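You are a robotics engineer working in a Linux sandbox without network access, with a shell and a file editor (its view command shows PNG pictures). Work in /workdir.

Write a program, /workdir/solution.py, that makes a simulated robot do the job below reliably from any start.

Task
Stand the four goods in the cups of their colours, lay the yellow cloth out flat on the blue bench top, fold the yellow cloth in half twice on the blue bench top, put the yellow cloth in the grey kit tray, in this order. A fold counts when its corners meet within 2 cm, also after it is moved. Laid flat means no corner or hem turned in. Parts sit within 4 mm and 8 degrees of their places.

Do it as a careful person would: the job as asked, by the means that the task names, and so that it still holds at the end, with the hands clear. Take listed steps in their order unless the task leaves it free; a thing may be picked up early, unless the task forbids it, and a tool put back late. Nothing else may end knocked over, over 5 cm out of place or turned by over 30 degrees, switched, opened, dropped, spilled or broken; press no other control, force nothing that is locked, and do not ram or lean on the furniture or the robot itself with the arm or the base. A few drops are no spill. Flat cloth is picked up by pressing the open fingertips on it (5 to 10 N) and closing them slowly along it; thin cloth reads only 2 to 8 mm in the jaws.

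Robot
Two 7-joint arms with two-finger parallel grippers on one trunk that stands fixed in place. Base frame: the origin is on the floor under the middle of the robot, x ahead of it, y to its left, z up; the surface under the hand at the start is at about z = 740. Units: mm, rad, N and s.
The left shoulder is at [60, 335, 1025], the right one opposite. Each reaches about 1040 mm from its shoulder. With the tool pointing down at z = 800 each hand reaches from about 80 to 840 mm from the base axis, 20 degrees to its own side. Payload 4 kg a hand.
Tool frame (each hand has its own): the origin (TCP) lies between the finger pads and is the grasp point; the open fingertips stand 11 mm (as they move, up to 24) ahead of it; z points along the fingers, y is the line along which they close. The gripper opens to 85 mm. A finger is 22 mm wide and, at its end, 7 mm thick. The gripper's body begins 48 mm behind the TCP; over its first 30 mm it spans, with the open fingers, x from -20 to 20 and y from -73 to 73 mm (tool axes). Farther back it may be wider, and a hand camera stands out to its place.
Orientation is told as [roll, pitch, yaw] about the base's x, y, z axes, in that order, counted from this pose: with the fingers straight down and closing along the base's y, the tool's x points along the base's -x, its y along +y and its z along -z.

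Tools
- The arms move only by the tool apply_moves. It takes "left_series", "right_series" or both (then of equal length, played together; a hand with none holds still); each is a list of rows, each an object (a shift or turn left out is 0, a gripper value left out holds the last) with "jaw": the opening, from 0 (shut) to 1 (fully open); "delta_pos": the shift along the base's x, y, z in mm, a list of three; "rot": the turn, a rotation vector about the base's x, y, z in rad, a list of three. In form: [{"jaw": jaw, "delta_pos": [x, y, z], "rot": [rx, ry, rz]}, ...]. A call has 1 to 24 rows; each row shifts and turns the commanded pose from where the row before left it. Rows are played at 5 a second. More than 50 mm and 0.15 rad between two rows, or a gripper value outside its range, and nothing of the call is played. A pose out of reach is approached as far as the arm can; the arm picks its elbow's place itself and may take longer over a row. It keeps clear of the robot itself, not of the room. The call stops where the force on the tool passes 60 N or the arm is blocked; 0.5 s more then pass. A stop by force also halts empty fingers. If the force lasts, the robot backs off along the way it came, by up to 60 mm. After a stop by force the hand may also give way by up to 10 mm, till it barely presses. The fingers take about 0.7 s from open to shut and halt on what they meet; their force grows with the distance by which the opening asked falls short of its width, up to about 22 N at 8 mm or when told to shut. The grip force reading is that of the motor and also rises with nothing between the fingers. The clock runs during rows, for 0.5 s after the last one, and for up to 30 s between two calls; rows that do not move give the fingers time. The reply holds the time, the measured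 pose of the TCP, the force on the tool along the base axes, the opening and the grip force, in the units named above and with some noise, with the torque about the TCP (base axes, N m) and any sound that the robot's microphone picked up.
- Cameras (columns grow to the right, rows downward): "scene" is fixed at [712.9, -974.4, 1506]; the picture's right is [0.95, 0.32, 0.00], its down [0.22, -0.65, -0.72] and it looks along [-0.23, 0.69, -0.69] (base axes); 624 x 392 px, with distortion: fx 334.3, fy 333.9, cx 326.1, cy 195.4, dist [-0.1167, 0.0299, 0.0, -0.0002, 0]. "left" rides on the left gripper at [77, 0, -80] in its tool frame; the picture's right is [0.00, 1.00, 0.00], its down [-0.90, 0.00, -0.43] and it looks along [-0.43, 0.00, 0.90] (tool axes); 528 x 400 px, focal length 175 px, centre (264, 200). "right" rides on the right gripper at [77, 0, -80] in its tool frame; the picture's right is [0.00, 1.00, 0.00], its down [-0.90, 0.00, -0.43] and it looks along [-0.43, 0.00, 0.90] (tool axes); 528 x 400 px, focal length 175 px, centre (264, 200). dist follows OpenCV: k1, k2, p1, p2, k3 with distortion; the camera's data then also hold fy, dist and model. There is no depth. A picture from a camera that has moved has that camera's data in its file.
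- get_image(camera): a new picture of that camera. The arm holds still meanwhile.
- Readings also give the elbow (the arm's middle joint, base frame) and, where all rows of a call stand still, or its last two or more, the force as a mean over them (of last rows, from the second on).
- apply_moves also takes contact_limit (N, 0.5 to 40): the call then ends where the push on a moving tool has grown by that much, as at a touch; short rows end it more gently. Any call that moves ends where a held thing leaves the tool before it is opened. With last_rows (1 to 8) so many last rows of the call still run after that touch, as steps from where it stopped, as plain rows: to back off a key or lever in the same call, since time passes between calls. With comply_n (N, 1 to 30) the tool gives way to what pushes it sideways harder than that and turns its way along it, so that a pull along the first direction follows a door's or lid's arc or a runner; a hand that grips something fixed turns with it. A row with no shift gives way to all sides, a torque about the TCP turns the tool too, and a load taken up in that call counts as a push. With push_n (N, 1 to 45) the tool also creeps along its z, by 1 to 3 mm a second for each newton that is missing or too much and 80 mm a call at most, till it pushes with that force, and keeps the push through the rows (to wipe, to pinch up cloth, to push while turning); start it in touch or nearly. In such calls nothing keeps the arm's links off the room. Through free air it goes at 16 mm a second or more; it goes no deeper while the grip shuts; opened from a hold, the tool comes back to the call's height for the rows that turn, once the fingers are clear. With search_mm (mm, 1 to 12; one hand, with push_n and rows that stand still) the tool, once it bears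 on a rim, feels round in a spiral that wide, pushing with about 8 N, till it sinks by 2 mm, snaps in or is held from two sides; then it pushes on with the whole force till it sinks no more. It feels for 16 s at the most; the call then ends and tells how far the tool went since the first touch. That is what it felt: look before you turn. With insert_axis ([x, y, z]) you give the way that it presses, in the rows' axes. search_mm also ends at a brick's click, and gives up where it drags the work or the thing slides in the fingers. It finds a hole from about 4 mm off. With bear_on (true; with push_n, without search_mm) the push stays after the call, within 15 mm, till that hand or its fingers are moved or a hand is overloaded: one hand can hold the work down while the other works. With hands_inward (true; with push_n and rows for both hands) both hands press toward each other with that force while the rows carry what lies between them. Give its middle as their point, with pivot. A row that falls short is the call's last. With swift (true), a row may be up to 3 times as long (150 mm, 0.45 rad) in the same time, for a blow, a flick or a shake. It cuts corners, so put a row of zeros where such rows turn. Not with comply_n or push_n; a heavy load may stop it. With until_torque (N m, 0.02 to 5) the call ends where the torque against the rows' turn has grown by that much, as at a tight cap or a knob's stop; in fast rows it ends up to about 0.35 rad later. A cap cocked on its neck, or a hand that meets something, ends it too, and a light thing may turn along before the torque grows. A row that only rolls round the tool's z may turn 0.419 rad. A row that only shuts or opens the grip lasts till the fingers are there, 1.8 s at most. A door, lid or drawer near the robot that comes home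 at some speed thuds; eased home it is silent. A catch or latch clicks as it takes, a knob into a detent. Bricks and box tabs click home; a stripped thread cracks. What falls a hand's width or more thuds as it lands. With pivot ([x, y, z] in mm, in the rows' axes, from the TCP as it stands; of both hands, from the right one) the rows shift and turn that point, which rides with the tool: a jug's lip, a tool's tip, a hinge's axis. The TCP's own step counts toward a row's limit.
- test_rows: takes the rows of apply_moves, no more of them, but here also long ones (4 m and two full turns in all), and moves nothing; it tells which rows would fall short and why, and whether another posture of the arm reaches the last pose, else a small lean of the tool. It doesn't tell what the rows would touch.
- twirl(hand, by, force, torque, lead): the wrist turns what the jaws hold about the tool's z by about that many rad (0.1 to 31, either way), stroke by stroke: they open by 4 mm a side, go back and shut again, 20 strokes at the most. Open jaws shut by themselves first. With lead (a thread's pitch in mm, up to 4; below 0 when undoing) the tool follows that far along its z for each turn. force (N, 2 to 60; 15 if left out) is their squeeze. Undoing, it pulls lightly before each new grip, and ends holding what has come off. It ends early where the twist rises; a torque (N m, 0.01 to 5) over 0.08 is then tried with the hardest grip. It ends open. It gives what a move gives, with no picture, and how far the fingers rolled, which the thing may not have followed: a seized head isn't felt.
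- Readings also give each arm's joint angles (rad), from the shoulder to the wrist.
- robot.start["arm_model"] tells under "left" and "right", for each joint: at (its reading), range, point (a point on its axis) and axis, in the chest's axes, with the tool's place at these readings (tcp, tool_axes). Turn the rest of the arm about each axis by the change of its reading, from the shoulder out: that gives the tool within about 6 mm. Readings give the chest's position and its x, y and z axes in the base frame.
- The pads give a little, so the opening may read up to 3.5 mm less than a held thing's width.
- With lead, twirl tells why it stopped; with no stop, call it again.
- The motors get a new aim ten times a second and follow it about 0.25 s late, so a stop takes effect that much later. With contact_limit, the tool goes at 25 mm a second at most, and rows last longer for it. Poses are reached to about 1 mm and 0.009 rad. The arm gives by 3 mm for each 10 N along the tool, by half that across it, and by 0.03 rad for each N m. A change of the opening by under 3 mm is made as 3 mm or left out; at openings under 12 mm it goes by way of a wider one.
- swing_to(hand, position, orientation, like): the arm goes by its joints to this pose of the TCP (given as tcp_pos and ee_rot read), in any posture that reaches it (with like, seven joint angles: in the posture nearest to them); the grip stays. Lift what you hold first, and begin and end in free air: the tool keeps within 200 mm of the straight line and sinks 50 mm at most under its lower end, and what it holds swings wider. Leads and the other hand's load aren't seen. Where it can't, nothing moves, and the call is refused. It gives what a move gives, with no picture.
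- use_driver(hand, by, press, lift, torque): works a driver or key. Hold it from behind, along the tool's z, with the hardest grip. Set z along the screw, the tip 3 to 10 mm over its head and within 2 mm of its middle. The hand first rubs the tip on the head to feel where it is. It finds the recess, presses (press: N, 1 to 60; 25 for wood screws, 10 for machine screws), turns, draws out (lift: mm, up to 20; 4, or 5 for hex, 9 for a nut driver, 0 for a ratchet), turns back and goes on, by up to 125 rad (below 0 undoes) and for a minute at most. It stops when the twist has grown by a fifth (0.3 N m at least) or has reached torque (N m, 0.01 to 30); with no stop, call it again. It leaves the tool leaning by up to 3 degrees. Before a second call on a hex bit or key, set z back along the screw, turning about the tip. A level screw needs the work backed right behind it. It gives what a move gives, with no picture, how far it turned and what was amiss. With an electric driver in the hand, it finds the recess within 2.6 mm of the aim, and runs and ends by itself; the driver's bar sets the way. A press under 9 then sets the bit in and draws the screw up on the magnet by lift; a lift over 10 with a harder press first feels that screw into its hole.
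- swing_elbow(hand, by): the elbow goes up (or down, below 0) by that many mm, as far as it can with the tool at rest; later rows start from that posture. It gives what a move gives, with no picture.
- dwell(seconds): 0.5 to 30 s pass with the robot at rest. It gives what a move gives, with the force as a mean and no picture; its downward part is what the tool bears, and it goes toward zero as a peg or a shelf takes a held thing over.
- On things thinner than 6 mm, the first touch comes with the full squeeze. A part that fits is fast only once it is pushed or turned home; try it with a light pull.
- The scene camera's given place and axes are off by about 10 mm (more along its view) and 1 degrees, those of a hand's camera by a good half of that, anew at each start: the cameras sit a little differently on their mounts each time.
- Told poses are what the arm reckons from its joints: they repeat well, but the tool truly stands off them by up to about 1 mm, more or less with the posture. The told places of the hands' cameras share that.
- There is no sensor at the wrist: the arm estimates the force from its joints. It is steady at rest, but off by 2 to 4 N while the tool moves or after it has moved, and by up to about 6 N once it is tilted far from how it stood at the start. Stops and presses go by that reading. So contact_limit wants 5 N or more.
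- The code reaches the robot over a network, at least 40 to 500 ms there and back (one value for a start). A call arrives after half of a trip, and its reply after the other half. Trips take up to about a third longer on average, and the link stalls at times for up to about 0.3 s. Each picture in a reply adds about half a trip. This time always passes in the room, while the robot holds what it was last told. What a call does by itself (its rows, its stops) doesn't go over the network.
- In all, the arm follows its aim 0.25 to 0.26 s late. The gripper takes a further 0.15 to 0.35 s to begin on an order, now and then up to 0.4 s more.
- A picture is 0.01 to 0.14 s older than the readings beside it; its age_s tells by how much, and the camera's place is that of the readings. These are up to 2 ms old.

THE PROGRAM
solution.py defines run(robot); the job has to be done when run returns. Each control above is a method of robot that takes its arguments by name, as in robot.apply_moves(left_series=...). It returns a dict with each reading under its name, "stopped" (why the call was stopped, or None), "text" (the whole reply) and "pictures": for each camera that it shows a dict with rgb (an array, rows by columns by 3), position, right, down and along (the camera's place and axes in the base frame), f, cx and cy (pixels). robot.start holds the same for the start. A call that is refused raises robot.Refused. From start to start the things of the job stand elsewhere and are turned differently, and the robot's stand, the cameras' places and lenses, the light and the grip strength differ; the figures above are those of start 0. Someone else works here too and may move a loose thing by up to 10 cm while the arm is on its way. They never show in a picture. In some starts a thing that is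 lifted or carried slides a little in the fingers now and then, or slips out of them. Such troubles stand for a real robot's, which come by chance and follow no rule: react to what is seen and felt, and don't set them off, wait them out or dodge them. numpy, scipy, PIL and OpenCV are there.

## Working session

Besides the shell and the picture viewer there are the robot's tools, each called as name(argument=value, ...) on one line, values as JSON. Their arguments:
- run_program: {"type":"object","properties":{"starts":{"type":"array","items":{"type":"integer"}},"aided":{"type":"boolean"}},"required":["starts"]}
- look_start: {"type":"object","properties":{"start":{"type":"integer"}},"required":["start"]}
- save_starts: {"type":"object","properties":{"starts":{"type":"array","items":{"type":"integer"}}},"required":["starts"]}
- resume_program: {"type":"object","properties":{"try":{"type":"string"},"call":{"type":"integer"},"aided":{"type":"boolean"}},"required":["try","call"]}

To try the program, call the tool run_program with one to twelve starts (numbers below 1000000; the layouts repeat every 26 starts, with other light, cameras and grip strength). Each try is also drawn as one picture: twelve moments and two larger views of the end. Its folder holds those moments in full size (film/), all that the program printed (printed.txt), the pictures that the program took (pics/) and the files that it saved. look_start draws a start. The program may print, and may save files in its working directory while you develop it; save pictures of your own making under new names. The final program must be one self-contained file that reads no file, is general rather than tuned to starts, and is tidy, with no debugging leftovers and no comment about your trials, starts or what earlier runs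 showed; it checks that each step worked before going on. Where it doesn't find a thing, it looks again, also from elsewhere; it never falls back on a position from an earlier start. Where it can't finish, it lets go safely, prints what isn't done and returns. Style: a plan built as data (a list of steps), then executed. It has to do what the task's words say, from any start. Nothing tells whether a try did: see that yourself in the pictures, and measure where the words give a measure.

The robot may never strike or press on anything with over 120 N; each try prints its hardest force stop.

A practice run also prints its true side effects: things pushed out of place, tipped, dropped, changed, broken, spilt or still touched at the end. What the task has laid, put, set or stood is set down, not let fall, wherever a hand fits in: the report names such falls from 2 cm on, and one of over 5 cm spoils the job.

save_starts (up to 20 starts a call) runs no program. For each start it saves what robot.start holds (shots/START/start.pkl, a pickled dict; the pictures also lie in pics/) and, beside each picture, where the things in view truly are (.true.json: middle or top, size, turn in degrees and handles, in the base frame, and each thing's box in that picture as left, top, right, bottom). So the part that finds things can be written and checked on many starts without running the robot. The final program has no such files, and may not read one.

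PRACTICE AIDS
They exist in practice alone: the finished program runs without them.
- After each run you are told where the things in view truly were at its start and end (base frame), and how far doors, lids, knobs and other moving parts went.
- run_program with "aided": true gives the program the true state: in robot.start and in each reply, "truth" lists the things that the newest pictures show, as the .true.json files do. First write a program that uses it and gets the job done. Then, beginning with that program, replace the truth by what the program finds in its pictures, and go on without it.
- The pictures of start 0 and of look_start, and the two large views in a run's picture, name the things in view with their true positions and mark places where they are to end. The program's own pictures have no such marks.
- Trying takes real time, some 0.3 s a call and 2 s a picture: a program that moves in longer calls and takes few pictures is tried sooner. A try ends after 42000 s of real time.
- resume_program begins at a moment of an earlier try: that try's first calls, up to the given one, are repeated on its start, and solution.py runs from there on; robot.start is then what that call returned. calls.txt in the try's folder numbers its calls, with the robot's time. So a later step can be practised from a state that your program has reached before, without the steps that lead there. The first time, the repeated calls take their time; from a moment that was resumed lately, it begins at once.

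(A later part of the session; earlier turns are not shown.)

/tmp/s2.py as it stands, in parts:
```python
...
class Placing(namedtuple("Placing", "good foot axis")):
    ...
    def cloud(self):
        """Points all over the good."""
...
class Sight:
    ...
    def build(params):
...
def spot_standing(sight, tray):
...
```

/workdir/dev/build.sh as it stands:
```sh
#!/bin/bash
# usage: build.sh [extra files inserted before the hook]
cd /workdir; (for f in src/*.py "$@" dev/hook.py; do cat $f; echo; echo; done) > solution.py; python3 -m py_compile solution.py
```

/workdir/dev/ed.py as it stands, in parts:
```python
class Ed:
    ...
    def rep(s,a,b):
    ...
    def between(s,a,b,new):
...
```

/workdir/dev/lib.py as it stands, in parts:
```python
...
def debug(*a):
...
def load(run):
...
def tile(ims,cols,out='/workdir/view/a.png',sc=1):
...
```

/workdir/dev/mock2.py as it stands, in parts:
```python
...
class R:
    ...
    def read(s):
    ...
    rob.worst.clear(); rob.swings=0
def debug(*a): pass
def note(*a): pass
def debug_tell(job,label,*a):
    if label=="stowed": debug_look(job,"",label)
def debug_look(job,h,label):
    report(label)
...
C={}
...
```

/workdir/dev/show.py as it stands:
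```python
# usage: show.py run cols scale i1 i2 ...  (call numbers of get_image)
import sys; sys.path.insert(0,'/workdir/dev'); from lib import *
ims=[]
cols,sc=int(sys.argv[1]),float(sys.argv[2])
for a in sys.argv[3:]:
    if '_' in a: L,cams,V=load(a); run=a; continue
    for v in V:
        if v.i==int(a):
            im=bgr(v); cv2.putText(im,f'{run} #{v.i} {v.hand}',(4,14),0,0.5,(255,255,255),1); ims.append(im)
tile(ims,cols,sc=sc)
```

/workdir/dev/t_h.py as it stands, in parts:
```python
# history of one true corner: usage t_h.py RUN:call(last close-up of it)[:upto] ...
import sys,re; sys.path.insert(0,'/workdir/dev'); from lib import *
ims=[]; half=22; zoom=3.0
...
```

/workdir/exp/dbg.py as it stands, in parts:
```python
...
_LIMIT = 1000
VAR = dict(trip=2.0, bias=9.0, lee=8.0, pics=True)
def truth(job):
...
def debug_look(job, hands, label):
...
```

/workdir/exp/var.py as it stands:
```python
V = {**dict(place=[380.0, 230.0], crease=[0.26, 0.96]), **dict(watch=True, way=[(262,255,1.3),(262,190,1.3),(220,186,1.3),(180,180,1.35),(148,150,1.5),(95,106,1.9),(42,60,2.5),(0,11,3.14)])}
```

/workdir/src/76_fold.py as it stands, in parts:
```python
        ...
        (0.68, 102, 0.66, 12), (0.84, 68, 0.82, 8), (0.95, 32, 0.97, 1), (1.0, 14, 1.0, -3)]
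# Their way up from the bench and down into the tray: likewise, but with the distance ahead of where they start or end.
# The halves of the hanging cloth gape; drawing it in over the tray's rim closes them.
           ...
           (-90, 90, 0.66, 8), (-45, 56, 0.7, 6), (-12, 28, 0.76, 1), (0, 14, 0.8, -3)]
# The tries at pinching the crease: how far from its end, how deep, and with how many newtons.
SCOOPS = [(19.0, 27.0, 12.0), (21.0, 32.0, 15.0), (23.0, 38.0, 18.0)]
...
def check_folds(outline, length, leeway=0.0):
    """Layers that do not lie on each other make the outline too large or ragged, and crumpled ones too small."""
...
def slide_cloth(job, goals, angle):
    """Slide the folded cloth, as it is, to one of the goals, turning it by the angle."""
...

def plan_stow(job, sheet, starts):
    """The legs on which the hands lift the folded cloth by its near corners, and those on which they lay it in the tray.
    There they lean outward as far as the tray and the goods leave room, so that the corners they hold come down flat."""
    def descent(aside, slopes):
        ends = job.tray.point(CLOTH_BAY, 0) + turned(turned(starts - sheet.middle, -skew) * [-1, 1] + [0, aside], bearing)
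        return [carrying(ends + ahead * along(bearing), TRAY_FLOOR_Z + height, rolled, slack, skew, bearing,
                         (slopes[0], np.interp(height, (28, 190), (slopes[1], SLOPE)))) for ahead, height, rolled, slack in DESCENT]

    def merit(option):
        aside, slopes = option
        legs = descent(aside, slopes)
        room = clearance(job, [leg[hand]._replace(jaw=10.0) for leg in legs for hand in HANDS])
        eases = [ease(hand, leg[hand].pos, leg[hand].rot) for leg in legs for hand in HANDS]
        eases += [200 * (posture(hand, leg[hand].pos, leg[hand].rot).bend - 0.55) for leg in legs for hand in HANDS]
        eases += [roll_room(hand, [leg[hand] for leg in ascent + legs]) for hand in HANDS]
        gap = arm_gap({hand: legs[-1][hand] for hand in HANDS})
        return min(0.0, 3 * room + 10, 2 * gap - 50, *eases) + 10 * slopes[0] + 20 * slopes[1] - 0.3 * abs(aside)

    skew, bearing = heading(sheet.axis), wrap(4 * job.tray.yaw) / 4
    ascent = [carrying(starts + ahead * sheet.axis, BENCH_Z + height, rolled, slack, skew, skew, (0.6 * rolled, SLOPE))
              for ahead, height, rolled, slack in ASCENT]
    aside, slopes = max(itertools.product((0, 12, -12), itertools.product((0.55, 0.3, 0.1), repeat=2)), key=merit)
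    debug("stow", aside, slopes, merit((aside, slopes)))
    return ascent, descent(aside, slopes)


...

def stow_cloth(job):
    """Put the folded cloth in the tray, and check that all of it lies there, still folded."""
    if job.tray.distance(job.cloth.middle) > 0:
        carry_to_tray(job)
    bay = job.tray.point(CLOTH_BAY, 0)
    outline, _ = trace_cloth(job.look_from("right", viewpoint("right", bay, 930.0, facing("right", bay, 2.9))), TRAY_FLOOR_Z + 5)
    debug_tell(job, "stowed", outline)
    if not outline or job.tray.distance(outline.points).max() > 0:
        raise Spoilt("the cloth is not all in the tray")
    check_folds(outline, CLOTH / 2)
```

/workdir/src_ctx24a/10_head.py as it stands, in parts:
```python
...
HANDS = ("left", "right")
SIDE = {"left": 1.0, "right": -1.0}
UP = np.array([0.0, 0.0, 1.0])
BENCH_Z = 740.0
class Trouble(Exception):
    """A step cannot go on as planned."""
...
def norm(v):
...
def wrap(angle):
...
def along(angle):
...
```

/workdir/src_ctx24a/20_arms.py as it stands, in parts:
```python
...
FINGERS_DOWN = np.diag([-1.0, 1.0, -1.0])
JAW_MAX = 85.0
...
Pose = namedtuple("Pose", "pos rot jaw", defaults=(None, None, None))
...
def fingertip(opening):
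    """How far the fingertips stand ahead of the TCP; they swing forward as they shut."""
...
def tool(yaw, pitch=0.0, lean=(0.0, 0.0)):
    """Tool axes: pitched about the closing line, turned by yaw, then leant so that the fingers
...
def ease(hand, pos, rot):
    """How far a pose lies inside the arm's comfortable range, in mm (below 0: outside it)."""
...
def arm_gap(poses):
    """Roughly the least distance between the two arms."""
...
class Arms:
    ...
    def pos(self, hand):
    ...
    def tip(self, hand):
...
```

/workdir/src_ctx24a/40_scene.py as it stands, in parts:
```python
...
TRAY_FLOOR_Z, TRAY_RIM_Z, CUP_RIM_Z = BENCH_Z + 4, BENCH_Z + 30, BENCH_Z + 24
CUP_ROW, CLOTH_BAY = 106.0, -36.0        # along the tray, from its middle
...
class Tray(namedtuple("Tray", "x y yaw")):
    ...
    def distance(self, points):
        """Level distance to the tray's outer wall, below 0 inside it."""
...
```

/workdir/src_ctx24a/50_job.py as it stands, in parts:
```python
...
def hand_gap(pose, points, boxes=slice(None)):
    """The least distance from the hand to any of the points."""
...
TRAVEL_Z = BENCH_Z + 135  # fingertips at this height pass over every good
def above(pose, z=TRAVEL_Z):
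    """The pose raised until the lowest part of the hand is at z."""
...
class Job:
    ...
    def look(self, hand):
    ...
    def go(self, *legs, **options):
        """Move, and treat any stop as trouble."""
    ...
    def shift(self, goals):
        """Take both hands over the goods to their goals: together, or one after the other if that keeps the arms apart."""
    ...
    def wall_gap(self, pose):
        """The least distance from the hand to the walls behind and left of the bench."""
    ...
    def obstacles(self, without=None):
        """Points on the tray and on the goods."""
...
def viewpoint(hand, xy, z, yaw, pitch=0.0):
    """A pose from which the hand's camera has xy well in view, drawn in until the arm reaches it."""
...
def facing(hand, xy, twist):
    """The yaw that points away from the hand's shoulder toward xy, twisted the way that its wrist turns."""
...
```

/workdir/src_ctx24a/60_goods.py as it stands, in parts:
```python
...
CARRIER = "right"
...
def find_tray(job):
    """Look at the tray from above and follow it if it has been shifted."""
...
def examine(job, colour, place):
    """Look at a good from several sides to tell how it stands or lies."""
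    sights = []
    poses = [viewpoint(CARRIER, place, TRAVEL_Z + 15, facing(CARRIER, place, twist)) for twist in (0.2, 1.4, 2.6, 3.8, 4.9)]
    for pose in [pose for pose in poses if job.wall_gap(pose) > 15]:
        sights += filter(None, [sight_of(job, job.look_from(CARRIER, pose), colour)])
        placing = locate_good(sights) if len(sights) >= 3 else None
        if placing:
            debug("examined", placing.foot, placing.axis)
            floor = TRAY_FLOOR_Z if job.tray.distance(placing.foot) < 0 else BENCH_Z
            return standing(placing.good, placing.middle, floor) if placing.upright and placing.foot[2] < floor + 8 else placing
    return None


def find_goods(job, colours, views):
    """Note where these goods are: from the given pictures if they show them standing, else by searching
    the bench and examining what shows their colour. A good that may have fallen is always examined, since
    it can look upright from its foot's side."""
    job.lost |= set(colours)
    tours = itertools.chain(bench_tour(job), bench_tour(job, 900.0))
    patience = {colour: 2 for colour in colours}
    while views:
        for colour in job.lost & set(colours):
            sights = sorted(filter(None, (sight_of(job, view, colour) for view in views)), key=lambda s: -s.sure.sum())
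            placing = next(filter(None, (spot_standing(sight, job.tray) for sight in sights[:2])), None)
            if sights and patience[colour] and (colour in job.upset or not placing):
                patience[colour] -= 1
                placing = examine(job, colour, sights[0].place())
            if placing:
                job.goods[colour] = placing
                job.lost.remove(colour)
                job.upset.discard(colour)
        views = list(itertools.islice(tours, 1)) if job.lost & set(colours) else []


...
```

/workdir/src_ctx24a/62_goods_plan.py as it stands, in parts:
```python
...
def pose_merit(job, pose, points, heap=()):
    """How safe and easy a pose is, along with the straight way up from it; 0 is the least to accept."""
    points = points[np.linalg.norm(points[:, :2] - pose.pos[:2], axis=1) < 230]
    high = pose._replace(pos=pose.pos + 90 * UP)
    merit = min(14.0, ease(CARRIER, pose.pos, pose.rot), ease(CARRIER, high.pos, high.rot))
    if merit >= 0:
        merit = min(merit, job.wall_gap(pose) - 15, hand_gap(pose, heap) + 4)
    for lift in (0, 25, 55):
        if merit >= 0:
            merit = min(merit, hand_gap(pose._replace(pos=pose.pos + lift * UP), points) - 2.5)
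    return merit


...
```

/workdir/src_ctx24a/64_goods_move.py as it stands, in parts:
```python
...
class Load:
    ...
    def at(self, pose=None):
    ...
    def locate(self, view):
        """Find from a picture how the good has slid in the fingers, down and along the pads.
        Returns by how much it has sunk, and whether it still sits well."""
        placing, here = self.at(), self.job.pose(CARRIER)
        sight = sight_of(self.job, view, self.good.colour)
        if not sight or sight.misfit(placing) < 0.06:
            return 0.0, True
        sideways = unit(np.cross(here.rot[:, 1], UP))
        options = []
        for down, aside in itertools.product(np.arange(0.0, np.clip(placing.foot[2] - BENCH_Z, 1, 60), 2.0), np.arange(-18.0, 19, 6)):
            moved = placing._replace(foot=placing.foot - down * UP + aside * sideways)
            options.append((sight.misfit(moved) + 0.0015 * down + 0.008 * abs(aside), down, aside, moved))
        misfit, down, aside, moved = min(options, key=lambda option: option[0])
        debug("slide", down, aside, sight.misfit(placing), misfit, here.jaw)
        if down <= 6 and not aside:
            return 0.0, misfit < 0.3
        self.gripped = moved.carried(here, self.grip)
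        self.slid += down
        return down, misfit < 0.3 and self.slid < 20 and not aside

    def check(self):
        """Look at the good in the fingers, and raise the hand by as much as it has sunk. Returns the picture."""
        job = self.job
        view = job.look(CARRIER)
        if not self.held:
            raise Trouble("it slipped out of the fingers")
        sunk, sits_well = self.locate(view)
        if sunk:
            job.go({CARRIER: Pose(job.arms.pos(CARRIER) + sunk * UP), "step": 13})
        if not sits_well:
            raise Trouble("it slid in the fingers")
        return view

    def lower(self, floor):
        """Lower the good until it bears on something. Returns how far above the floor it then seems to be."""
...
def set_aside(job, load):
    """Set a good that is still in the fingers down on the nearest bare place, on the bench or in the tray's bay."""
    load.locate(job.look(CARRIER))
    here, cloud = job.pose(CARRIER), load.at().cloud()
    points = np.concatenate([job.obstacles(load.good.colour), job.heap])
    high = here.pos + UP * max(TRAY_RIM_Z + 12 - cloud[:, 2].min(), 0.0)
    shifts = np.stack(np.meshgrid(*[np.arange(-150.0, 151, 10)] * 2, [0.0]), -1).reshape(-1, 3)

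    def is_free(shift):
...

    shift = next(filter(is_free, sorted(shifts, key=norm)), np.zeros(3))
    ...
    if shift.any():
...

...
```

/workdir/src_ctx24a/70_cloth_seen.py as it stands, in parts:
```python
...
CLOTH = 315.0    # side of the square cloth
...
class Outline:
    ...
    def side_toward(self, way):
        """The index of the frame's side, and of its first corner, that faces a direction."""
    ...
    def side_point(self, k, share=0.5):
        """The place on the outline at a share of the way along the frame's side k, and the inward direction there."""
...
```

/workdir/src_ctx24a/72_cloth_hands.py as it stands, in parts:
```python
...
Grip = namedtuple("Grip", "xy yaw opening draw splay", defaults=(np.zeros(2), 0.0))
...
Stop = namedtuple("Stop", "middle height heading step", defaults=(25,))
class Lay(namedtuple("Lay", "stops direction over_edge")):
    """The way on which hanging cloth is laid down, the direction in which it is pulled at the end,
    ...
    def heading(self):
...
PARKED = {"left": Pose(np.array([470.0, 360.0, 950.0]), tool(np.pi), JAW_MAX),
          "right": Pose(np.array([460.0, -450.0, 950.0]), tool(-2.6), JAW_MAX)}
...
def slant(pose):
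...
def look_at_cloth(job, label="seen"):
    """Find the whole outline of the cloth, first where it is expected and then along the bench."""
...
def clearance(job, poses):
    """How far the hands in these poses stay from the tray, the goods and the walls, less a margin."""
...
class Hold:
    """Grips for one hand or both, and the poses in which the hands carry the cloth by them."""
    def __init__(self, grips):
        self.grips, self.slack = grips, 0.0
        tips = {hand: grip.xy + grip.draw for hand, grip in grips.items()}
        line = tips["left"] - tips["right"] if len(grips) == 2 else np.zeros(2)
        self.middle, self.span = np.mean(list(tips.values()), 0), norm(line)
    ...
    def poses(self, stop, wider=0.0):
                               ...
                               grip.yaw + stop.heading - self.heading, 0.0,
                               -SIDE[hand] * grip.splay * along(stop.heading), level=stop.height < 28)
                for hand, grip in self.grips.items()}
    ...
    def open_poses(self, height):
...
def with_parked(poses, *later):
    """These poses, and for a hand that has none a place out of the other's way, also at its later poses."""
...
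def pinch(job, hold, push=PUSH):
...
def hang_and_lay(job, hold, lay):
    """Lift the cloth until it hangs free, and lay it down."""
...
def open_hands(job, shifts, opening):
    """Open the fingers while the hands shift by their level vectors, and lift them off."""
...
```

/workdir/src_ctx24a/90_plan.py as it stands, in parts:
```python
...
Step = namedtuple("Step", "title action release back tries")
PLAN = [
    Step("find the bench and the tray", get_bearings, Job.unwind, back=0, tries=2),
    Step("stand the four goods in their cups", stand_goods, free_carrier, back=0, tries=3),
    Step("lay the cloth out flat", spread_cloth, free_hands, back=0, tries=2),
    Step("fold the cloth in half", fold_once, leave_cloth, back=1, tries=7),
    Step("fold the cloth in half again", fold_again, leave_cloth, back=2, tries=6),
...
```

```bash
cd /workdir && cat > /tmp/e.py <<'E'
import sys; sys.path.insert(0,'/workdir/dev'); from ed import Ed
with Ed('src/64_goods_move.py') as e:
    e.rep("        if down <= 6 and not aside:\n", "        if down <= 6 and abs(aside) <= 6:\n")
    e.rep('''        if sunk:
            job.go({CARRIER: Pose(job.arms.pos(CARRIER) + sunk * UP), "step": 13})
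        if not sits_well:
            raise Trouble("it slid in the fingers")
''','''        if not sits_well:
            raise Trouble("it slid in the fingers")
        if sunk:
            job.go({CARRIER: Pose(job.arms.pos(CARRIER) + sunk * UP), "step": 13})
''')
    e.rep('''    here, cloud = job.pose(CARRIER), load.at().cloud()
    points = np.concatenate([job.obstacles(load.good.colour), job.heap])
''','''    here, cloud = job.pose(CARRIER), load.at().cloud()
    if load.slid > 20 and cloud[:, 2].min() < TRAY_FLOOR_Z + 4:
        return      # it has slid down until it stands, and the fingers barely hold it
    points = np.concatenate([job.obstacles(load.good.colour), job.heap])
''')
with Ed('src/62_goods_plan.py') as e:
    e.rep('''    merit = min(14.0, ease(CARRIER, pose.pos, pose.rot), ease(CARRIER, high.pos, high.rot))
    if merit >= 0:
        merit = min(merit, job.wall_gap(pose) - 15, hand_gap(pose, heap) + 4)
''','''    to_wall = job.wall_gap(pose) - 15
    merit = min(14.0, ease(CARRIER, pose.pos, pose.rot), ease(CARRIER, high.pos, high.rot), to_wall, 10 * to_wall)
    if merit >= 0:
        merit = min(merit, hand_gap(pose, heap) + 4)
''')
with Ed('src/60_goods.py') as e:
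    e.rep('''    poses = [viewpoint(CARRIER, place, TRAVEL_Z + 15, facing(CARRIER, place, twist)) for twist in (0.2, 1.4, 2.6, 3.8, 4.9)]
    for pose in [pose for pose in poses if job.wall_gap(pose) > 15]:
        sights +=''','''    for twist in (0.2, 1.4, 2.6, 3.8, 4.9):
        pose = viewpoint(CARRIER, place, TRAVEL_Z + 15, facing(CARRIER, place, twist))
        pose = pose._replace(pos=np.minimum(pose.pos, [job.bench.far - 135, job.bench.left - 135, np.inf]))
        sights +=''')
    e.rep('''            placing = next(filter(None, (spot_standing(sight, job.tray) for sight in sights[:2])), None)
            if sights and patience[colour] and (colour in job.upset or not placing):
''','''            placing = next(filter(None, (spot_standing(sight, job.tray) for sight in sights[:2] if colour not in job.upset)), None)
            if sights and patience[colour] and not placing:
''')
with Ed('src/72_cloth_hands.py') as e:
    e.rep("        self.grips, self.slack = grips, 0.0\n","        self.grips, self.slack = grips, 0.0\n        self.level_below = 28.0     # below this height both fingertips of a hand stay level\n")
    e.rep("level=stop.height < 28)","level=stop.height < self.level_below)")
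with Ed('src/76_fold.py') as e:
    e.between("# Their way up from the bench and down into the tray","# The tries at pinching the crease",'''# Their way into the tray: how far before their last place they are, how high, and how many mm a row they go there.
# The layers of the hanging cloth gape; drawing it in over the tray's rim closes them.
DESCENT = [(205, 184, 25), (205, 152, 20), (170, 132, 20), (120, 104, 20), (75, 76, 15), (35, 48, 15), (10, 28, 12), (0, 16, 12)]
''')
    e.between("def plan_stow(","def stow_cloth(",'''def crease_hold(job, depth):
    """The grips at both ends of the last crease, so deep, with the cameras turned away from each other."""
    def grip(hand):
        point, inward = job.cloth.side_point(job.cloth.side_toward(job.crease), 0.5 + 0.38 * SIDE[hand])
        return Grip(point + (depth - opening / 2) * inward, heading(inward) + SIDE[hand] * np.pi / 2, opening, opening / 2 * inward, VAR["splay"])

    opening = depth + 13
    hold = Hold({hand: grip(hand) for hand in HANDS})
    hold.level_below = 0.0
    return hold


def plan_stow(job, depth):
    bearing = wrap(4 * job.tray.yaw) / 4
    end = job.tray.point(CLOTH_BAY, 0) + (CLOTH / 2 - depth) * along(bearing)
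    return Lay([Stop(end - back * along(bearing), height, bearing + np.pi / 2, step) for back, height, step in DESCENT],
               along(bearing), True)


def turn_crease_away(job):
    """Slide the folded cloth round until its last crease lies on the far side, where both hands reach it."""
    places = [np.array([max(job.bench.near + 150, 390), y]) for y in np.arange(-20.0, 260, 40)]
    for _ in range(5):
        check_folds(job.cloth, CLOTH / 2, 10.0)
        angle = wrap(-heading(job.crease))
        poses = crease_hold(job, VAR["depth"]).open_poses(5)
        debug("away", angle, [slant(pose) for pose in poses.values()], clearance(job, poses.values()), arm_gap(poses))
        if abs(angle) < 0.5 and max(map(slant, poses.values())) < 0.2 and clearance(job, poses.values()) > 0:
            return
        slide_cloth(job, [place for place in places if job.tray.distance(place) > 150], np.clip(angle, -1.9, 1.9))
    raise Trouble("the cloth could not be turned round")


def carry_to_tray(job):
    """Pinch both ends of the cloth's last crease, lift it and lay it in the tray's bay."""
    turn_crease_away(job)
    job.shift(PARKED)
    find_tray(job)
    for extra in (0, 6, 12):
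        depth = VAR["depth"] + extra
        hold = crease_hold(job, depth)
        if pinch(job, hold, VAR["push"] + extra / 2):
            debug_look(job, "left right", "pinched")
            if min(job.arms.opening(hand) for hand in HANDS) > 3.1:
                break
            open_hands(job, {hand: -grip.draw for hand, grip in hold.grips.items()}, depth + 13)
        look_at_cloth(job)
    else:
        raise Trouble("the fingers missed the crease")
    lay = plan_stow(job, depth)
    hold.span = norm((job.arms.tip("left") - job.arms.tip("right"))[:2])
    hang_and_lay(job, hold, lay)
    job.cloth_place = job.tray.point(CLOTH_BAY, 0)
    debug_look(job, "left right", "down")
    open_hands(job, dict.fromkeys(HANDS, 12 * lay.direction), 24.0)
    debug_look(job, "left", "up")
    job.shift(PARKED)


''')
E
python3 /tmp/e.py; sed -i 's/^VAR = dict(trip=2.0, bias=9.0, lee=8.0, pics=True)/VAR = dict(trip=7.0, bias=9.0, lee=8.0, pics=True, depth=34.0, push=13.0, splay=0.08)/' exp/dbg.py; grep -n "VAR" dev/lib.py; cat dev/ed.py; sed -n 12,20p src/76_fold.py; cat src/30_views.py | sed -n 1,124p
```

```text
6:VAR = dict(trip=2.0, bias=9.0, lee=8.0, pics=False)
class Ed:
    def __init__(s,p): s.p='/workdir/'+p; s.s=open(s.p).read()
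    def rep(s,a,b):
        assert s.s.count(a)==1,(s.s.count(a),a); s.s=s.s.replace(a,b); return s
    def between(s,a,b,new):
        i=s.s.index(a); j=s.s.index(b,i) if b else len(s.s); s.s=s.s[:i]+new+s.s[j:]; return s
    def __enter__(s): return s
    def __exit__(s,t,*a):
        if t is None: open(s.p,'w').write(s.s)
        (0.68, 102, 0.66, 12), (0.84, 68, 0.82, 8), (0.95, 32, 0.97, 1), (1.0, 14, 1.0, -3)]
# Their way into the tray: how far before their last place they are, how high, and how many mm a row they go there.
# The layers of the hanging cloth gape; drawing it in over the tray's rim closes them.
DESCENT = [(205, 184, 25), (205, 152, 20), (170, 132, 20), (120, 104, 20), (75, 76, 15), (35, 48, 15), (10, 28, 12), (0, 16, 12)]
# The tries at pinching the crease: how far from its end, how deep, and with how many newtons.
SCOOPS = [(19.0, 27.0, 12.0), (21.0, 32.0, 15.0), (23.0, 38.0, 18.0)]


class Sheet(namedtuple("Sheet", "near_open far_open far_crease near_crease")):
# ---------------------------------------------------------------- pictures

BENCH_COLOUR = np.array([88.0, 116.0, 142.0])
# Hue (degrees), half width of the hue band, least saturation.
HUES = {"red": (1, 12, 0.42), "orange": (24, 10, 0.45), "yellow": (52, 16, 0.3), "teal": (180, 15, 0.5),
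        "blue": (210, 12, 0.24), "purple": (263, 24, 0.38)}


def sample(image, pixels):
    """Bilinear values of a picture or mask at (column, row) positions."""
    where = [pixels[..., 1], pixels[..., 0]]
    if image.ndim == 3:
        return np.stack([sample(image[..., k], pixels) for k in range(image.shape[2])], -1)
    return map_coordinates(image, where, order=1, mode="nearest", output=np.float32)


def disc(radius):
    return cv2.getStructuringElement(cv2.MORPH_ELLIPSE, (2 * radius + 1, 2 * radius + 1))


class Camera:
    """A hand's camera: its told mount, its colour balance and the correction found by calibration
    (shift and turn in its own axes, and the relative error of the focal length)."""

    def __init__(self, picture, tcp):
        self.mount = np.array([picture[k] for k in ("right", "down", "along")]) @ (picture["position"] - tcp)
        self.fix = np.zeros(7)
        self.gain = np.ones(3, np.float32)

    def balance(self, picture):
        """Scale the colours so that the bench top gets its usual blue."""
        hsv = cv2.cvtColor(picture["rgb"].astype(np.float32) / 255, cv2.COLOR_RGB2HSV)
        bluish = (np.abs(hsv[..., 0] - 210) < 18) & (hsv[..., 1] > 0.17) & (hsv[..., 2] > 0.25)
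        if bluish.sum() > 2000:
            bluish &= hsv[..., 1] > 0.75 * np.percentile(hsv[..., 1][bluish], 90)
            self.gain = (BENCH_COLOUR / np.median(picture["rgb"][bluish], 0)).astype(np.float32)


class View:
    """One picture of a hand's camera with the pose it was taken from."""

    def __init__(self, hand, camera, picture, tcp):
        self.hand, self.camera, self.tcp = hand, camera, np.array(tcp, float)
        self.told_axes = np.array([picture[k] for k in ("right", "down", "along")], float)
        self.told_focal, self.centre = picture["f"], np.array([picture["cx"], picture["cy"]], float)
        rgb = picture["rgb"]
        if np.any(picture.get("dist", 0)):
            lens = np.array([[picture["f"], 0, picture["cx"]], [0, picture["fy"], picture["cy"]], [0, 0, 1]])
            square = lens.copy()
            square[1, 1] = picture["f"]
            rgb = cv2.undistort(rgb, lens, np.asarray(picture["dist"], float), None, square)
        self.rgb = rgb.astype(np.float32) * camera.gain / 255
        self.size = np.array(rgb.shape[1::-1])
        self._masks = {}

    def frame(self, fix=None):
        fix = self.camera.fix if fix is None else fix
        return (self.tcp + (self.camera.mount + fix[:3]) @ self.told_axes,
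                turn(-fix[3:6]) @ self.told_axes, self.told_focal * (1 + fix[6]))

    @property
    def eye(self):
        return self.frame()[0]

    def project(self, points, fix=None):
        eye, axes, focal = self.frame(fix)
        local = (points - eye) @ axes.T
        return local[..., :2] / np.maximum(local[..., 2:], 1.0) * focal + self.centre

    def on_level(self, pixels, z, fix=None):
        """Where the rays through pixels meet the level z."""
        eye, axes, focal = self.frame(fix)
        rays = at((np.asarray(pixels, float) - self.centre) / focal, 1.0) @ axes
        return eye[:2] + rays[..., :2] * ((z - eye[2]) / np.minimum(rays[..., 2], -0.02))[..., None]

    def inside(self, pixels, border=2):
        return np.all((pixels >= border) & (pixels <= self.size - 1 - border), -1)

    @cached_property
    def hsv(self):
        return cv2.cvtColor(cv2.GaussianBlur(self.rgb, (0, 0), 0.7), cv2.COLOR_RGB2HSV)

    def mask(self, colour):
        if colour not in self._masks:
            hue, width, least = HUES[colour]
            h, s, v = cv2.split(self.hsv)
            self._masks[colour] = ((np.abs((h - hue + 180) % 360 - 180) < width) & (s > least)
                                   & (v > (0.2 if colour == "blue" else 0.12))).astype(np.uint8)
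        return self._masks[colour]

    @cached_property
    def backdrop(self):
        """Mask of greys that are neither as dark as the fingers nor as light as a label."""
        _, s, v = cv2.split(self.hsv)
        return ((s < 0.3) & (v > 0.14) & (v < 0.5)).astype(np.uint8)

    def fill(self, points, grow=0):
        """Mask of the convex hull of points in space."""
        image = np.zeros(self.size[::-1], np.uint8)
        pixels = np.clip(self.project(points.reshape(-1, 3)), -4000, 4000)
        cv2.fillConvexPoly(image, cv2.convexHull(np.round(pixels * 8).astype(np.int32)), 1, shift=3)
        return cv2.dilate(image, disc(grow)) if grow else image

    def outline(self, mask):
        """Points on the border of a mask, moved to where the colour is half way between both sides,
        and their outward normals."""
        contours = cv2.findContours(mask, cv2.RETR_EXTERNAL, cv2.CHAIN_APPROX_NONE)[0]
        points = np.concatenate([c[:, 0] for c in contours if len(c) > 8] + [np.zeros((0, 2))]).astype(float)
        points = points[self.inside(points, 5)]
        soft = cv2.GaussianBlur(mask.astype(np.float32), (0, 0), 1.5)
        normals = -np.stack([sample(cv2.Sobel(soft, cv2.CV_32F, *k), points) for k in ((1, 0), (0, 1))], 1)
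        normals /= np.linalg.norm(normals, axis=1, keepdims=True) + 1e-6
        steps = np.linspace(-2.5, 3.5, 13)
        colours = sample(self.rgb, points[:, None] + steps[:, None] * normals[:, None])
        colours -= colours.mean(2, keepdims=True)
        contrast = colours[:, :2].mean(1) - colours[:, -2:].mean(1)
        share = np.einsum("nsk,nk->ns", colours - colours[:, -2:].mean(1, keepdims=True), contrast)
        share = np.clip(share / ((contrast ** 2).sum(1, keepdims=True) + 1e-6), 0, 1)
        return points + normals * (steps[0] - 0.25 + 0.5 * share.sum(1))[:, None], normals


def circle(count):
    angles = np.arange(count) * 2 * np.pi / count
    return np.stack([np.cos(angles), np.sin(angles)], 1)
```

```bash
cd /workdir && sed -i 's/^VAR = dict(trip=2.0, bias=9.0, lee=8.0, pics=False)/VAR = dict(trip=7.0, bias=9.0, lee=8.0, pics=False, depth=34.0, push=13.0, splay=0.08)/' dev/lib.py && cat > exp/near.py <<'E'
def near_pose(job, xy, yaw, pitch, back, floor):
    rot = tool(yaw, pitch)
    pose = above(Pose(at(xy - back * along(yaw), BENCH_Z) - rot @ np.array([77.0, 0, -80]), rot, JAW_MAX), floor + 26)
    points = job.obstacles()
    while hand_gap(pose, points) < 8: pose = pose._replace(pos=pose.pos + 3 * UP)
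    return pose
def near_looks(job, xy, floor, views, label):
    for yaw, pitch, back in views:
        pose = near_pose(job, xy, yaw, pitch, back, floor)
        hand = max(HANDS, key=lambda h: min(ease(h, pose.pos, pose.rot), 20 + (h == 'right')))
        e = ease(hand, pose.pos, pose.rot)
        if e < -5 or job.wall_gap(pose) < 15: note('res near skip', round(yaw, 2), pitch, round(e)); continue
        job.shift({**with_parked({hand: pose}), hand: above(pose)}); job.go({hand: pose}, {}); v = job.look(hand)
        note('res near', label, 'call', len(_LOG) - 1, hand, 'yaw %.2f pitch %.2f' % (yaw, pitch), 'eye', (v.eye - at(xy, floor)).round())
E
cat > exp/s5.py <<'E'
VAR.update(V)
_EXTRA = dict(cloth_place=np.array(V['place']), missed_folds=0, crease=np.array(V['crease']), load=None, upset=set(), overhang=False)
def experiment(job):
    job.arms.side_wall = job.bench.left
    look_at_cloth(job, 'folded')
    if V.get('near0'):
        c = np.array(truth(job)['own_corners']).mean(0)[:2]; d = heading(job.cloth.middle - c)
        near_looks(job, c, BENCH_Z, [(d + a, p, b) for a, p, b in V['near0']], 'bench')
    try: stow_cloth(job)
    except Spoilt as s: note('res spoilt', s)
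    t = truth(job); c = np.array(t['own_corners']).mean(0)[:2]; d = heading(t['centre'][:2] - c)
    near_looks(job, c, TRAY_FLOOR_Z, [(d + a, p, b) for a, p, b in V.get('near', [])], 'tray')
PLAN[:] = [Step('exp', experiment, free_hands, 0, 1)]
E
cat > dev/vk.sh <<'E'
#!/bin/bash
cd /workdir; echo "V = {**dict(place=[570.0, 70.0], crease=[-0.93, 0.37]), **dict($1)}" > exp/var.py; dev/build.sh exp/dbg.py exp/near.py exp/state.py exp/var.py ${2:-exp/s5.py}
E
dev/build.sh exp/dbg.py && python3 - <<'E'
s=open('/workdir/dev/mock2.py').read()
s=s.replace('''def debug(*a):
    if a[0]=='stow': print(' [%d %s %d]'%a[1:],end='')''','''def debug(*a):
    if a[0]=='away': print(' [%.1f %.2f %d %d]'%(a[1],max(a[2]),a[3],a[4]),end='')
_oh=open_hands
def open_hands(job,*a):
    print(' end lean %.2f clear %d'%(slant(job.pose('left')),clearance(job,[job.pose(h)._replace(jaw=24.,pos=job.pose(h).pos+[14,0,0]) for h in HANDS])),end=''); _oh(job,*a); C.update(c=job.tray.point(CLOTH_BAY,0),d=along(job.tray.yaw))''')
open('/workdir/dev/mock2.py','w').write(s)
E
time python3 dev/mock2.py
```

```text
216 544  pinched {'lq2': 15, 'lj4': 12}  y0 243 lean 0.24  down {'rj5': 9}  [-2.8 0.20 91 -112] [-0.9 0.08 91 -9] [-0.0 0.08 41 12] end lean 0.08 clear 0
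216 544  pinched {'lj4': 13}  y0 203 lean 0.24 [-2.8 0.08 91 -99] [-0.9 0.08 91 12] [-0.0 0.08 31 12]  down {'rq2': 4}  end lean 0.08 clear -20
266 494 y0 173 lean 0.16 [-2.8 0.08 91 -94] [-0.9 0.08 91 12] [-0.0 0.08 60 12] end lean 0.27 clear -22
266 544 y0 173 lean 0.16 [-2.8 0.08 91 -94] [-0.9 0.08 91 12] [-0.0 0.08 41 12] end lean 0.15 clear -20
316 494 y0 113 lean 0.08 [-2.8 0.08 91 -99] [-0.9 0.08 91 12] [-0.0 0.08 60 12] end lean 0.38 clear -22
316 544 y0 113 lean 0.08 [-2.8 0.08 91 -99] [-0.9 0.08 91 12] [-0.0 0.08 41 12] end lean 0.26 clear -22
316 644 y0 143 lean 0.08 [-2.8 0.08 80 -87] [-0.9 0.08 91 12] [-0.0 0.08 44 12] end lean 0.08 clear -20
366 494 y0 3 lean 0.00 [-2.8 0.08 89 -97] [-0.9 0.08 91 12] [-0.0 0.08 58 12] end lean 0.46 clear -21
366 544 y0 43 lean 0.00 [-2.8 0.08 80 -107] [-0.9 0.08 91 12] [-0.0 0.08 41 12] end lean 0.38 clear -22
366 594 y0 93 lean 0.00 [-2.8 0.08 80 -94] [-0.9 0.08 89 12] [-0.0 0.08 38 12] end lean 0.26 clear -22
416 494 y0 3 lean 0.00 [-2.8 0.08 89 -100] [-0.9 0.08 91 12] [-0.0 0.08 58 12] end lean 0.58 clear -18
416 544 y0 43 lean 0.00 [-2.8 0.08 80 -98] [-0.9 0.08 91 12] [-0.0 0.08 41 12] end lean 0.50 clear -21
416 644 y0 143 lean 0.00 [-2.8 0.16 80 -100] [-0.9 0.48 91 -128] [-0.0 0.08 44 12] end lean 0.29 clear -22
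real	0m46.854s
user	0m46.922s
sys	0m0.098s
```

```bash
cd /workdir && python3 - <<'E'
import sys; sys.path.insert(0,'/workdir/dev'); from ed import Ed
with Ed('src/76_fold.py') as e:
    e.rep("(CLOTH / 2 - depth) * along(bearing)","(CLOTH / 4 - depth) * along(bearing)")
    e.rep("< 0.2 and clearance(job, poses.values()) > 0:","< 0.2 and min(clearance(job, poses.values()), arm_gap(poses)) > 0:")
E
dev/build.sh exp/dbg.py && python3 dev/mock2.py | sed -E 's/\[-2.8[^]]*\] //'
```

```text
216 544  pinched {'lq2': 15, 'lj4': 12}  y0 243 lean 0.24  down {'rj5': 9}  [-0.9 0.08 91 -9] [-0.0 0.08 41 12]  down {'rq2': 2}  end lean 0.08 clear -10
216 544  pinched {'lj4': 13}  y0 203 lean 0.24 [-0.9 0.08 91 12] [-0.0 0.08 31 12]  down {'rq2': -30}  end lean 0.08 clear 2
266 494 y0 173 lean 0.16 [-0.9 0.08 91 12] [-0.0 0.08 60 12]  down {'rq2': 4}  end lean 0.12 clear 2
266 544 y0 173 lean 0.16 [-0.9 0.08 91 12] [-0.0 0.08 41 12]  down {'rq2': 0}  end lean 0.08 clear 2
316 494 y0 113 lean 0.08 [-0.9 0.08 91 12] [-0.0 0.08 60 12] end lean 0.23 clear 2
316 544 y0 113 lean 0.08 [-0.9 0.08 91 12] [-0.0 0.08 41 12]  down {'rq2': 13}  end lean 0.11 clear 2
316 644 y0 143 lean 0.08 [-0.9 0.08 91 12] [-0.0 0.08 44 12]  down {'rq2': 13}  end lean 0.08 clear 2
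366 494 y0 3 lean 0.00 [-0.9 0.08 91 12] [-0.0 0.08 58 12] end lean 0.31 clear 2
366 544 y0 43 lean 0.00 [-0.9 0.08 91 12] [-0.0 0.08 41 12] end lean 0.19 clear 2
366 594 y0 93 lean 0.00 [-0.9 0.08 89 12] [-0.0 0.08 38 12] end lean 0.11 clear 2
416 494 y0 3 lean 0.00 [-0.9 0.08 91 12] [-0.0 0.08 58 12] end lean 0.42 clear 2
416 544 y0 43 lean 0.00 [-0.9 0.08 91 12] [-0.0 0.08 41 12] end lean 0.30 clear 2
416 644 y0 143 lean 0.00 [-0.9 0.48 91 -128] [-0.0 0.08 44 12] end lean 0.11 clear 2
```

```bash
cd /workdir && python3 dev/mkstate.py 099_start152 && dev/vk.sh "near0=[(0,-0.7,60),(0,0.0,40)], near=[(0,-0.7,50),(0,-0.35,50),(0,0.0,40),(0.8,-0.7,50),(-0.8,-0.7,50),(3.14,-0.7,40),(1.57,-0.7,30)]"
```

```text
(no output)
```

resume_program(try="099_start152", call=252, aided=true)

```text
start 152: the program ran to its end; ended at 589 s after 79 calls; force stops 0; side effects: none; picture: runs/100_start152/film.png
truly, at the start (base frame, mm): teal spray bottle middle [812.0, -75.0, 794.0], turned -102.0 degrees; orange keyboard brush middle [613.0, 81.0, 779.0], turned 65.0 degrees; red air blower middle [604.0, -71.0, 796.0], turned 44.0 degrees; purple swab tube middle [517.0, 5.0, 786.0], turned -179.0 degrees; yellow cloth middle [572.0, 257.0, 760.0], its own corners [[529.0, 252.0, 741.0], [616.0, 208.0, 741.0], [641.0, 169.0, 781.0], [604.0, 389.0, 743.0]], 26% lying open; blue bench top top [655.0, 45.0, 740.0], turned -90.0 degrees; grey kit tray top [529.0, -245.0, 744.0], turned -90.0 degrees; grey kit tray middle [565.0, -245.0, 755.0], turned -90.0 degrees
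truly, at the end (base frame, mm): teal spray bottle middle [672.0, -166.0, 798.0], turned -82.0 degrees; orange keyboard brush middle [671.0, -217.0, 783.0], turned 38.0 degrees; red air blower middle [671.0, -270.0, 800.0], turned -102.0 degrees; purple swab tube middle [671.0, -326.0, 790.0], turned 132.0 degrees; yellow cloth middle [527.0, -247.0, 749.0], its own corners [[435.0, -195.0, 746.0], [460.0, -167.0, 750.0], [462.0, -161.0, 753.0], [435.0, -192.0, 745.0]], 26% lying open; blue bench top top [655.0, 45.0, 740.0], turned -90.0 degrees; grey kit tray top [529.0, -245.0, 744.0], turned -90.0 degrees; grey kit tray middle [565.0, -245.0, 755.0], turned -90.0 degrees
```

```bash
cd /workdir; python3 dev/t_c.py 100; grep -E "^## res|away|pinched|size" runs/100_start152/dbg.txt | sed -E 's/rel .*jaws/jaws/' | cut -c1-150; grep -c get_image runs/100_start152/dbg.txt; grep get_image runs/100_start152/dbg.txt | cut -d' ' -f1 | tr '\n' ' '
```

```text
100_start152
  folded    2  14     4  -1   1   -2  -1   1   -7   3   9    5  -1  11
  turned   19  13     4  -1   2   -1  -2   1   -7   3   6    4   0  12
  turned   28  12     4  -2   2   -1  -2   1   -7   3   6    4   0  12
  pinched  43  11     5  -2   3    0  -3   1   -6   2   5    0   3  10
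  down     49  43    14 -16   6   14 -13   5  -12  12  10  -15  17  11
  up       53  43    14 -15   6   14 -12   5  -13  11  10  -15  17  13
  stowed   56  43    14 -15   6   14 -12   5  -13  11  10  -15  17  13
## res near bench call 5 right yaw 1.95 pitch -0.70 eye [ 23. -49.  58.]
## res near bench call 8 right yaw 1.95 pitch 0.00 eye [ 16. -31. 112.]
    size? 0.26 [-2.13  4.4   4.9   6.35] [3.03 2.35 5.36 2.71] 3.55
    away -2.76 [0.08000000000000071, 0.08000000000000071] 68.17 -99.03
    size? 0.26 [-2.33  3.93  5.81  6.33] [2.12 7.22 2.35 3.1 ] 4.93
    away -0.91 [0.0800000000000021, 0.0800000000000021] 83.82 14.58
    size? 0.26 [-1.91  3.62  5.16  5.85] [2.26 7.12 2.25 2.7 ] 4.87
    away -0.01 [0.07999999999999793, 0.08000000000000071] 40.93 14.62
    pinched [7.7, 6.7] [745, 742]
## res pinched call 43 jaws 6.70 7.70 tip [558. -39. 742.] F [ 3.  0. 13.]
## res down call 49 jaws 6.70 5.10 tip [ 574. -304.  756.] F [-2. -1.  0.]
## res up call 53 jaws 24.00 24.00 tip [ 589. -304.  827.] F [ 0.  1. -0.]
    size? 0.27 [-10.11   3.48   9.19  37.02] [24.68  4.95  2.07  2.31] 19.60
## res spoilt the folds are uneven
## res near tray call 59 right yaw -0.71 pitch -0.70 eye [-34.  25.  60.]
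## res near tray call 62 right yaw -0.71 pitch -0.35 eye [-35.  25.  87.]
## res near tray call 65 right yaw -0.71 pitch 0.00 eye [-28.  20. 112.]
## res near tray call 69 left yaw 0.09 pitch -0.70 eye [-52. -10.  63.]
## res near tray call 73 right yaw -1.51 pitch -0.70 eye [-6. 41. 60.]
## res near tray call 76 right yaw 2.43 pitch -0.70 eye [ 26. -19.  59.]
## res near tray call 79 right yaw 0.86 pitch -0.70 eye [-12. -20.  69.]
19
2 5 8 19 28 35 43 44 49 50 53 56 59 62 65 69 73 76 79 
```

```bash
cd /workdir && python3 dev/show.py 3 1.0 100_start152 5 8 43 44 49 50 53 56 59
```

```text
(no output)
```

View /workdir/view/a.png

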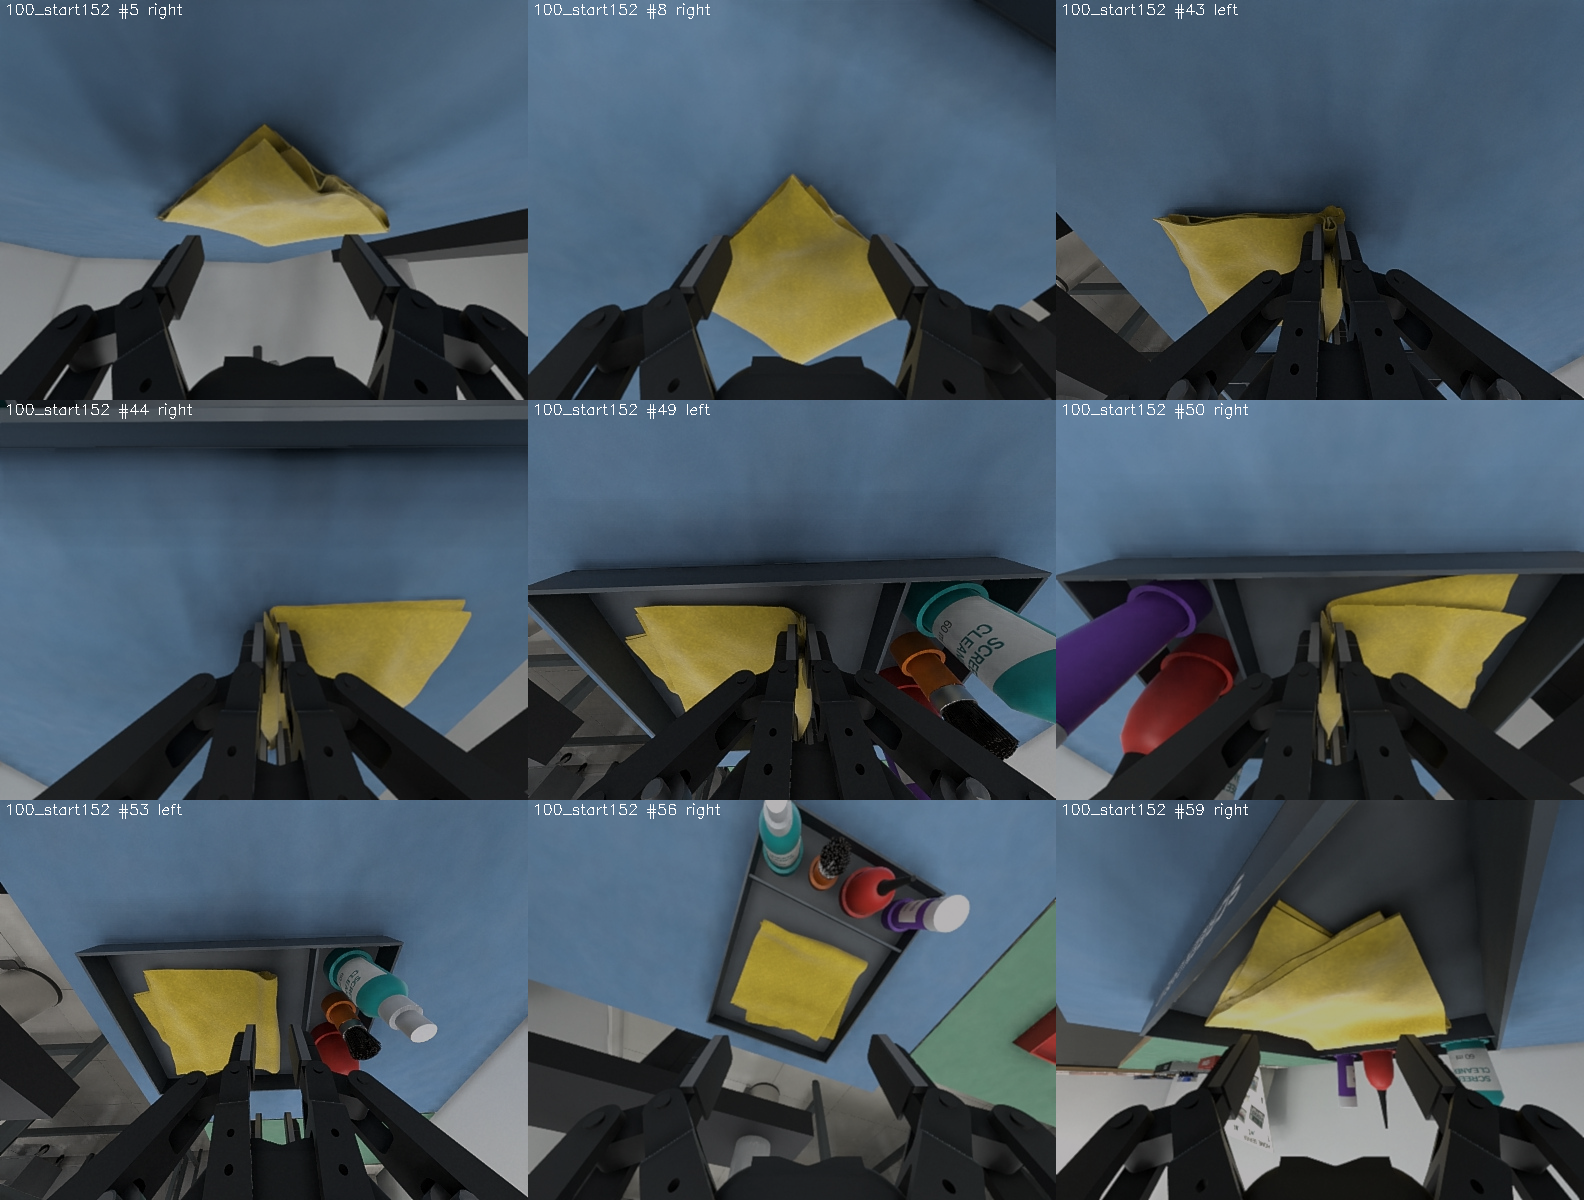

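```bash
cd /workdir && cat > dev/t_r.py <<'E'
# corners relative to the left tip per call: t_r.py RUN from to
import sys,pickle,numpy as np
sys.path.insert(0,'/workdir/dev'); from lib import *
L=pickle.load(open('/workdir/runs/%s/log.pkl'%sys.argv[1],'rb')); order=None
for i in range(int(sys.argv[2]),int(sys.argv[3])+1):
    r=L[i][1]; t=[t for t in r.get('truth') or [] if 'own_corners' in t]
    if 'left_tcp_pos' not in r or not t: continue
    c=np.array(t[0]['own_corners']); order=np.argsort(c[:,2]) if order is None else order
    tip={h:np.array(r[h+'_tcp_pos'])+(Rotation.from_euler('xyz',r[h+'_ee_rot']).as_matrix()@FINGERS_DOWN)[:,2]*fingertip(r[h+'_gripper_width']) for h in HANDS}
    print(i,L[i][0][:5],'err %2d'%np.linalg.norm(c[:,None]-c,axis=2).max(),(c[order]-tip['left']).round().astype(int).tolist(),'L',tip['left'].round(),'span %.0f'%norm(tip['left']-tip['right']),r['left_gripper_width'],r['right_gripper_width'],np.round(r['left_contact_force']),np.round(r['right_contact_force']))
E
python3 dev/t_r.py 100_start152 39 52; python3 - <<'E'
import sys; sys.path.insert(0,'/workdir/dev'); from lib import *
L,c,V=load('100_start152'); V={v.i:v for v in V}
ims=[cv2.resize(np.clip(bgr(V[i])[170:270,184:324].astype(float)*1.5,0,255).astype(np.uint8),None,fx=4,fy=4,interpolation=cv2.INTER_CUBIC) for i in (43,49,44,50)]
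tile(ims,2,sc=1)
E
```

```text
39 swing err 12 [[-121, -47, -154], [-126, -47, -153], [-115, -42, -149], [-126, -45, -143]] L [562. 140. 895.] span 234 47.4 47.4 [0. 1. 1.] [-0. -0.  0.]
40 apply err 12 [[-134, -16, -148], [-139, -16, -147], [-128, -11, -143], [-139, -14, -137]] L [575. 109. 889.] span 180 47.4 47.4 [-0.  0.  1.] [1. 1. 0.]
41 apply err 12 [[-133, 13, -5], [-138, 13, -4], [-127, 18, 0], [-138, 15, 5]] L [574.  80. 746.] span 122 47.4 47.4 [-1.  0.  1.] [-1.  1.  1.]
42 apply err 11 [[-115, 13, -4], [-120, 14, -2], [-109, 18, 0], [-115, 19, 5]] L [556.  78. 745.] span 117 7.7 6.7 [ 4.  1. 14.] [ 3. -0. 14.]
45 apply err 53 [[6, -15, -147], [4, -18, -145], [-11, 14, -118], [-11, 22, -113]] L [ 376. -167.  914.] span 120 5.1 6.7 [0. 0. 1.] [0. 1. 0.]
46 swing err 53 [[10, -15, -147], [8, -19, -145], [-8, 14, -118], [-8, 21, -113]] L [ 376. -166.  914.] span 119 5.1 6.7 [ 0. -0.  1.] [0. 1. 0.]
47 apply err 55 [[17, -14, -146], [15, -18, -144], [-4, 15, -118], [-5, 23, -113]] L [ 363. -186.  914.] span 119 5.1 6.7 [-1.  0.  1.] [-1.  1.  0.]
48 apply err 43 [[-141, -7, -11], [-141, -10, -10], [-117, 19, -6], [-114, 24, -5]] L [ 573. -186.  756.] span 117 5.1 6.7 [-0.  0.  2.] [-2. -1.  0.]
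51 apply err 43 [[-150, -5, -11], [-150, -8, -10], [-125, 20, -6], [-123, 26, -3]] L [ 585. -187.  756.] span 117 24.0 24.0 [-1.  0.  1.] [0. 1. 0.]
52 apply err 43 [[-154, -6, -82], [-154, -9, -81], [-129, 19, -77], [-127, 25, -74]] L [ 589. -186.  827.] span 117 24.0 24.0 [-0.  0.  1.] [ 0.  1. -0.]
```

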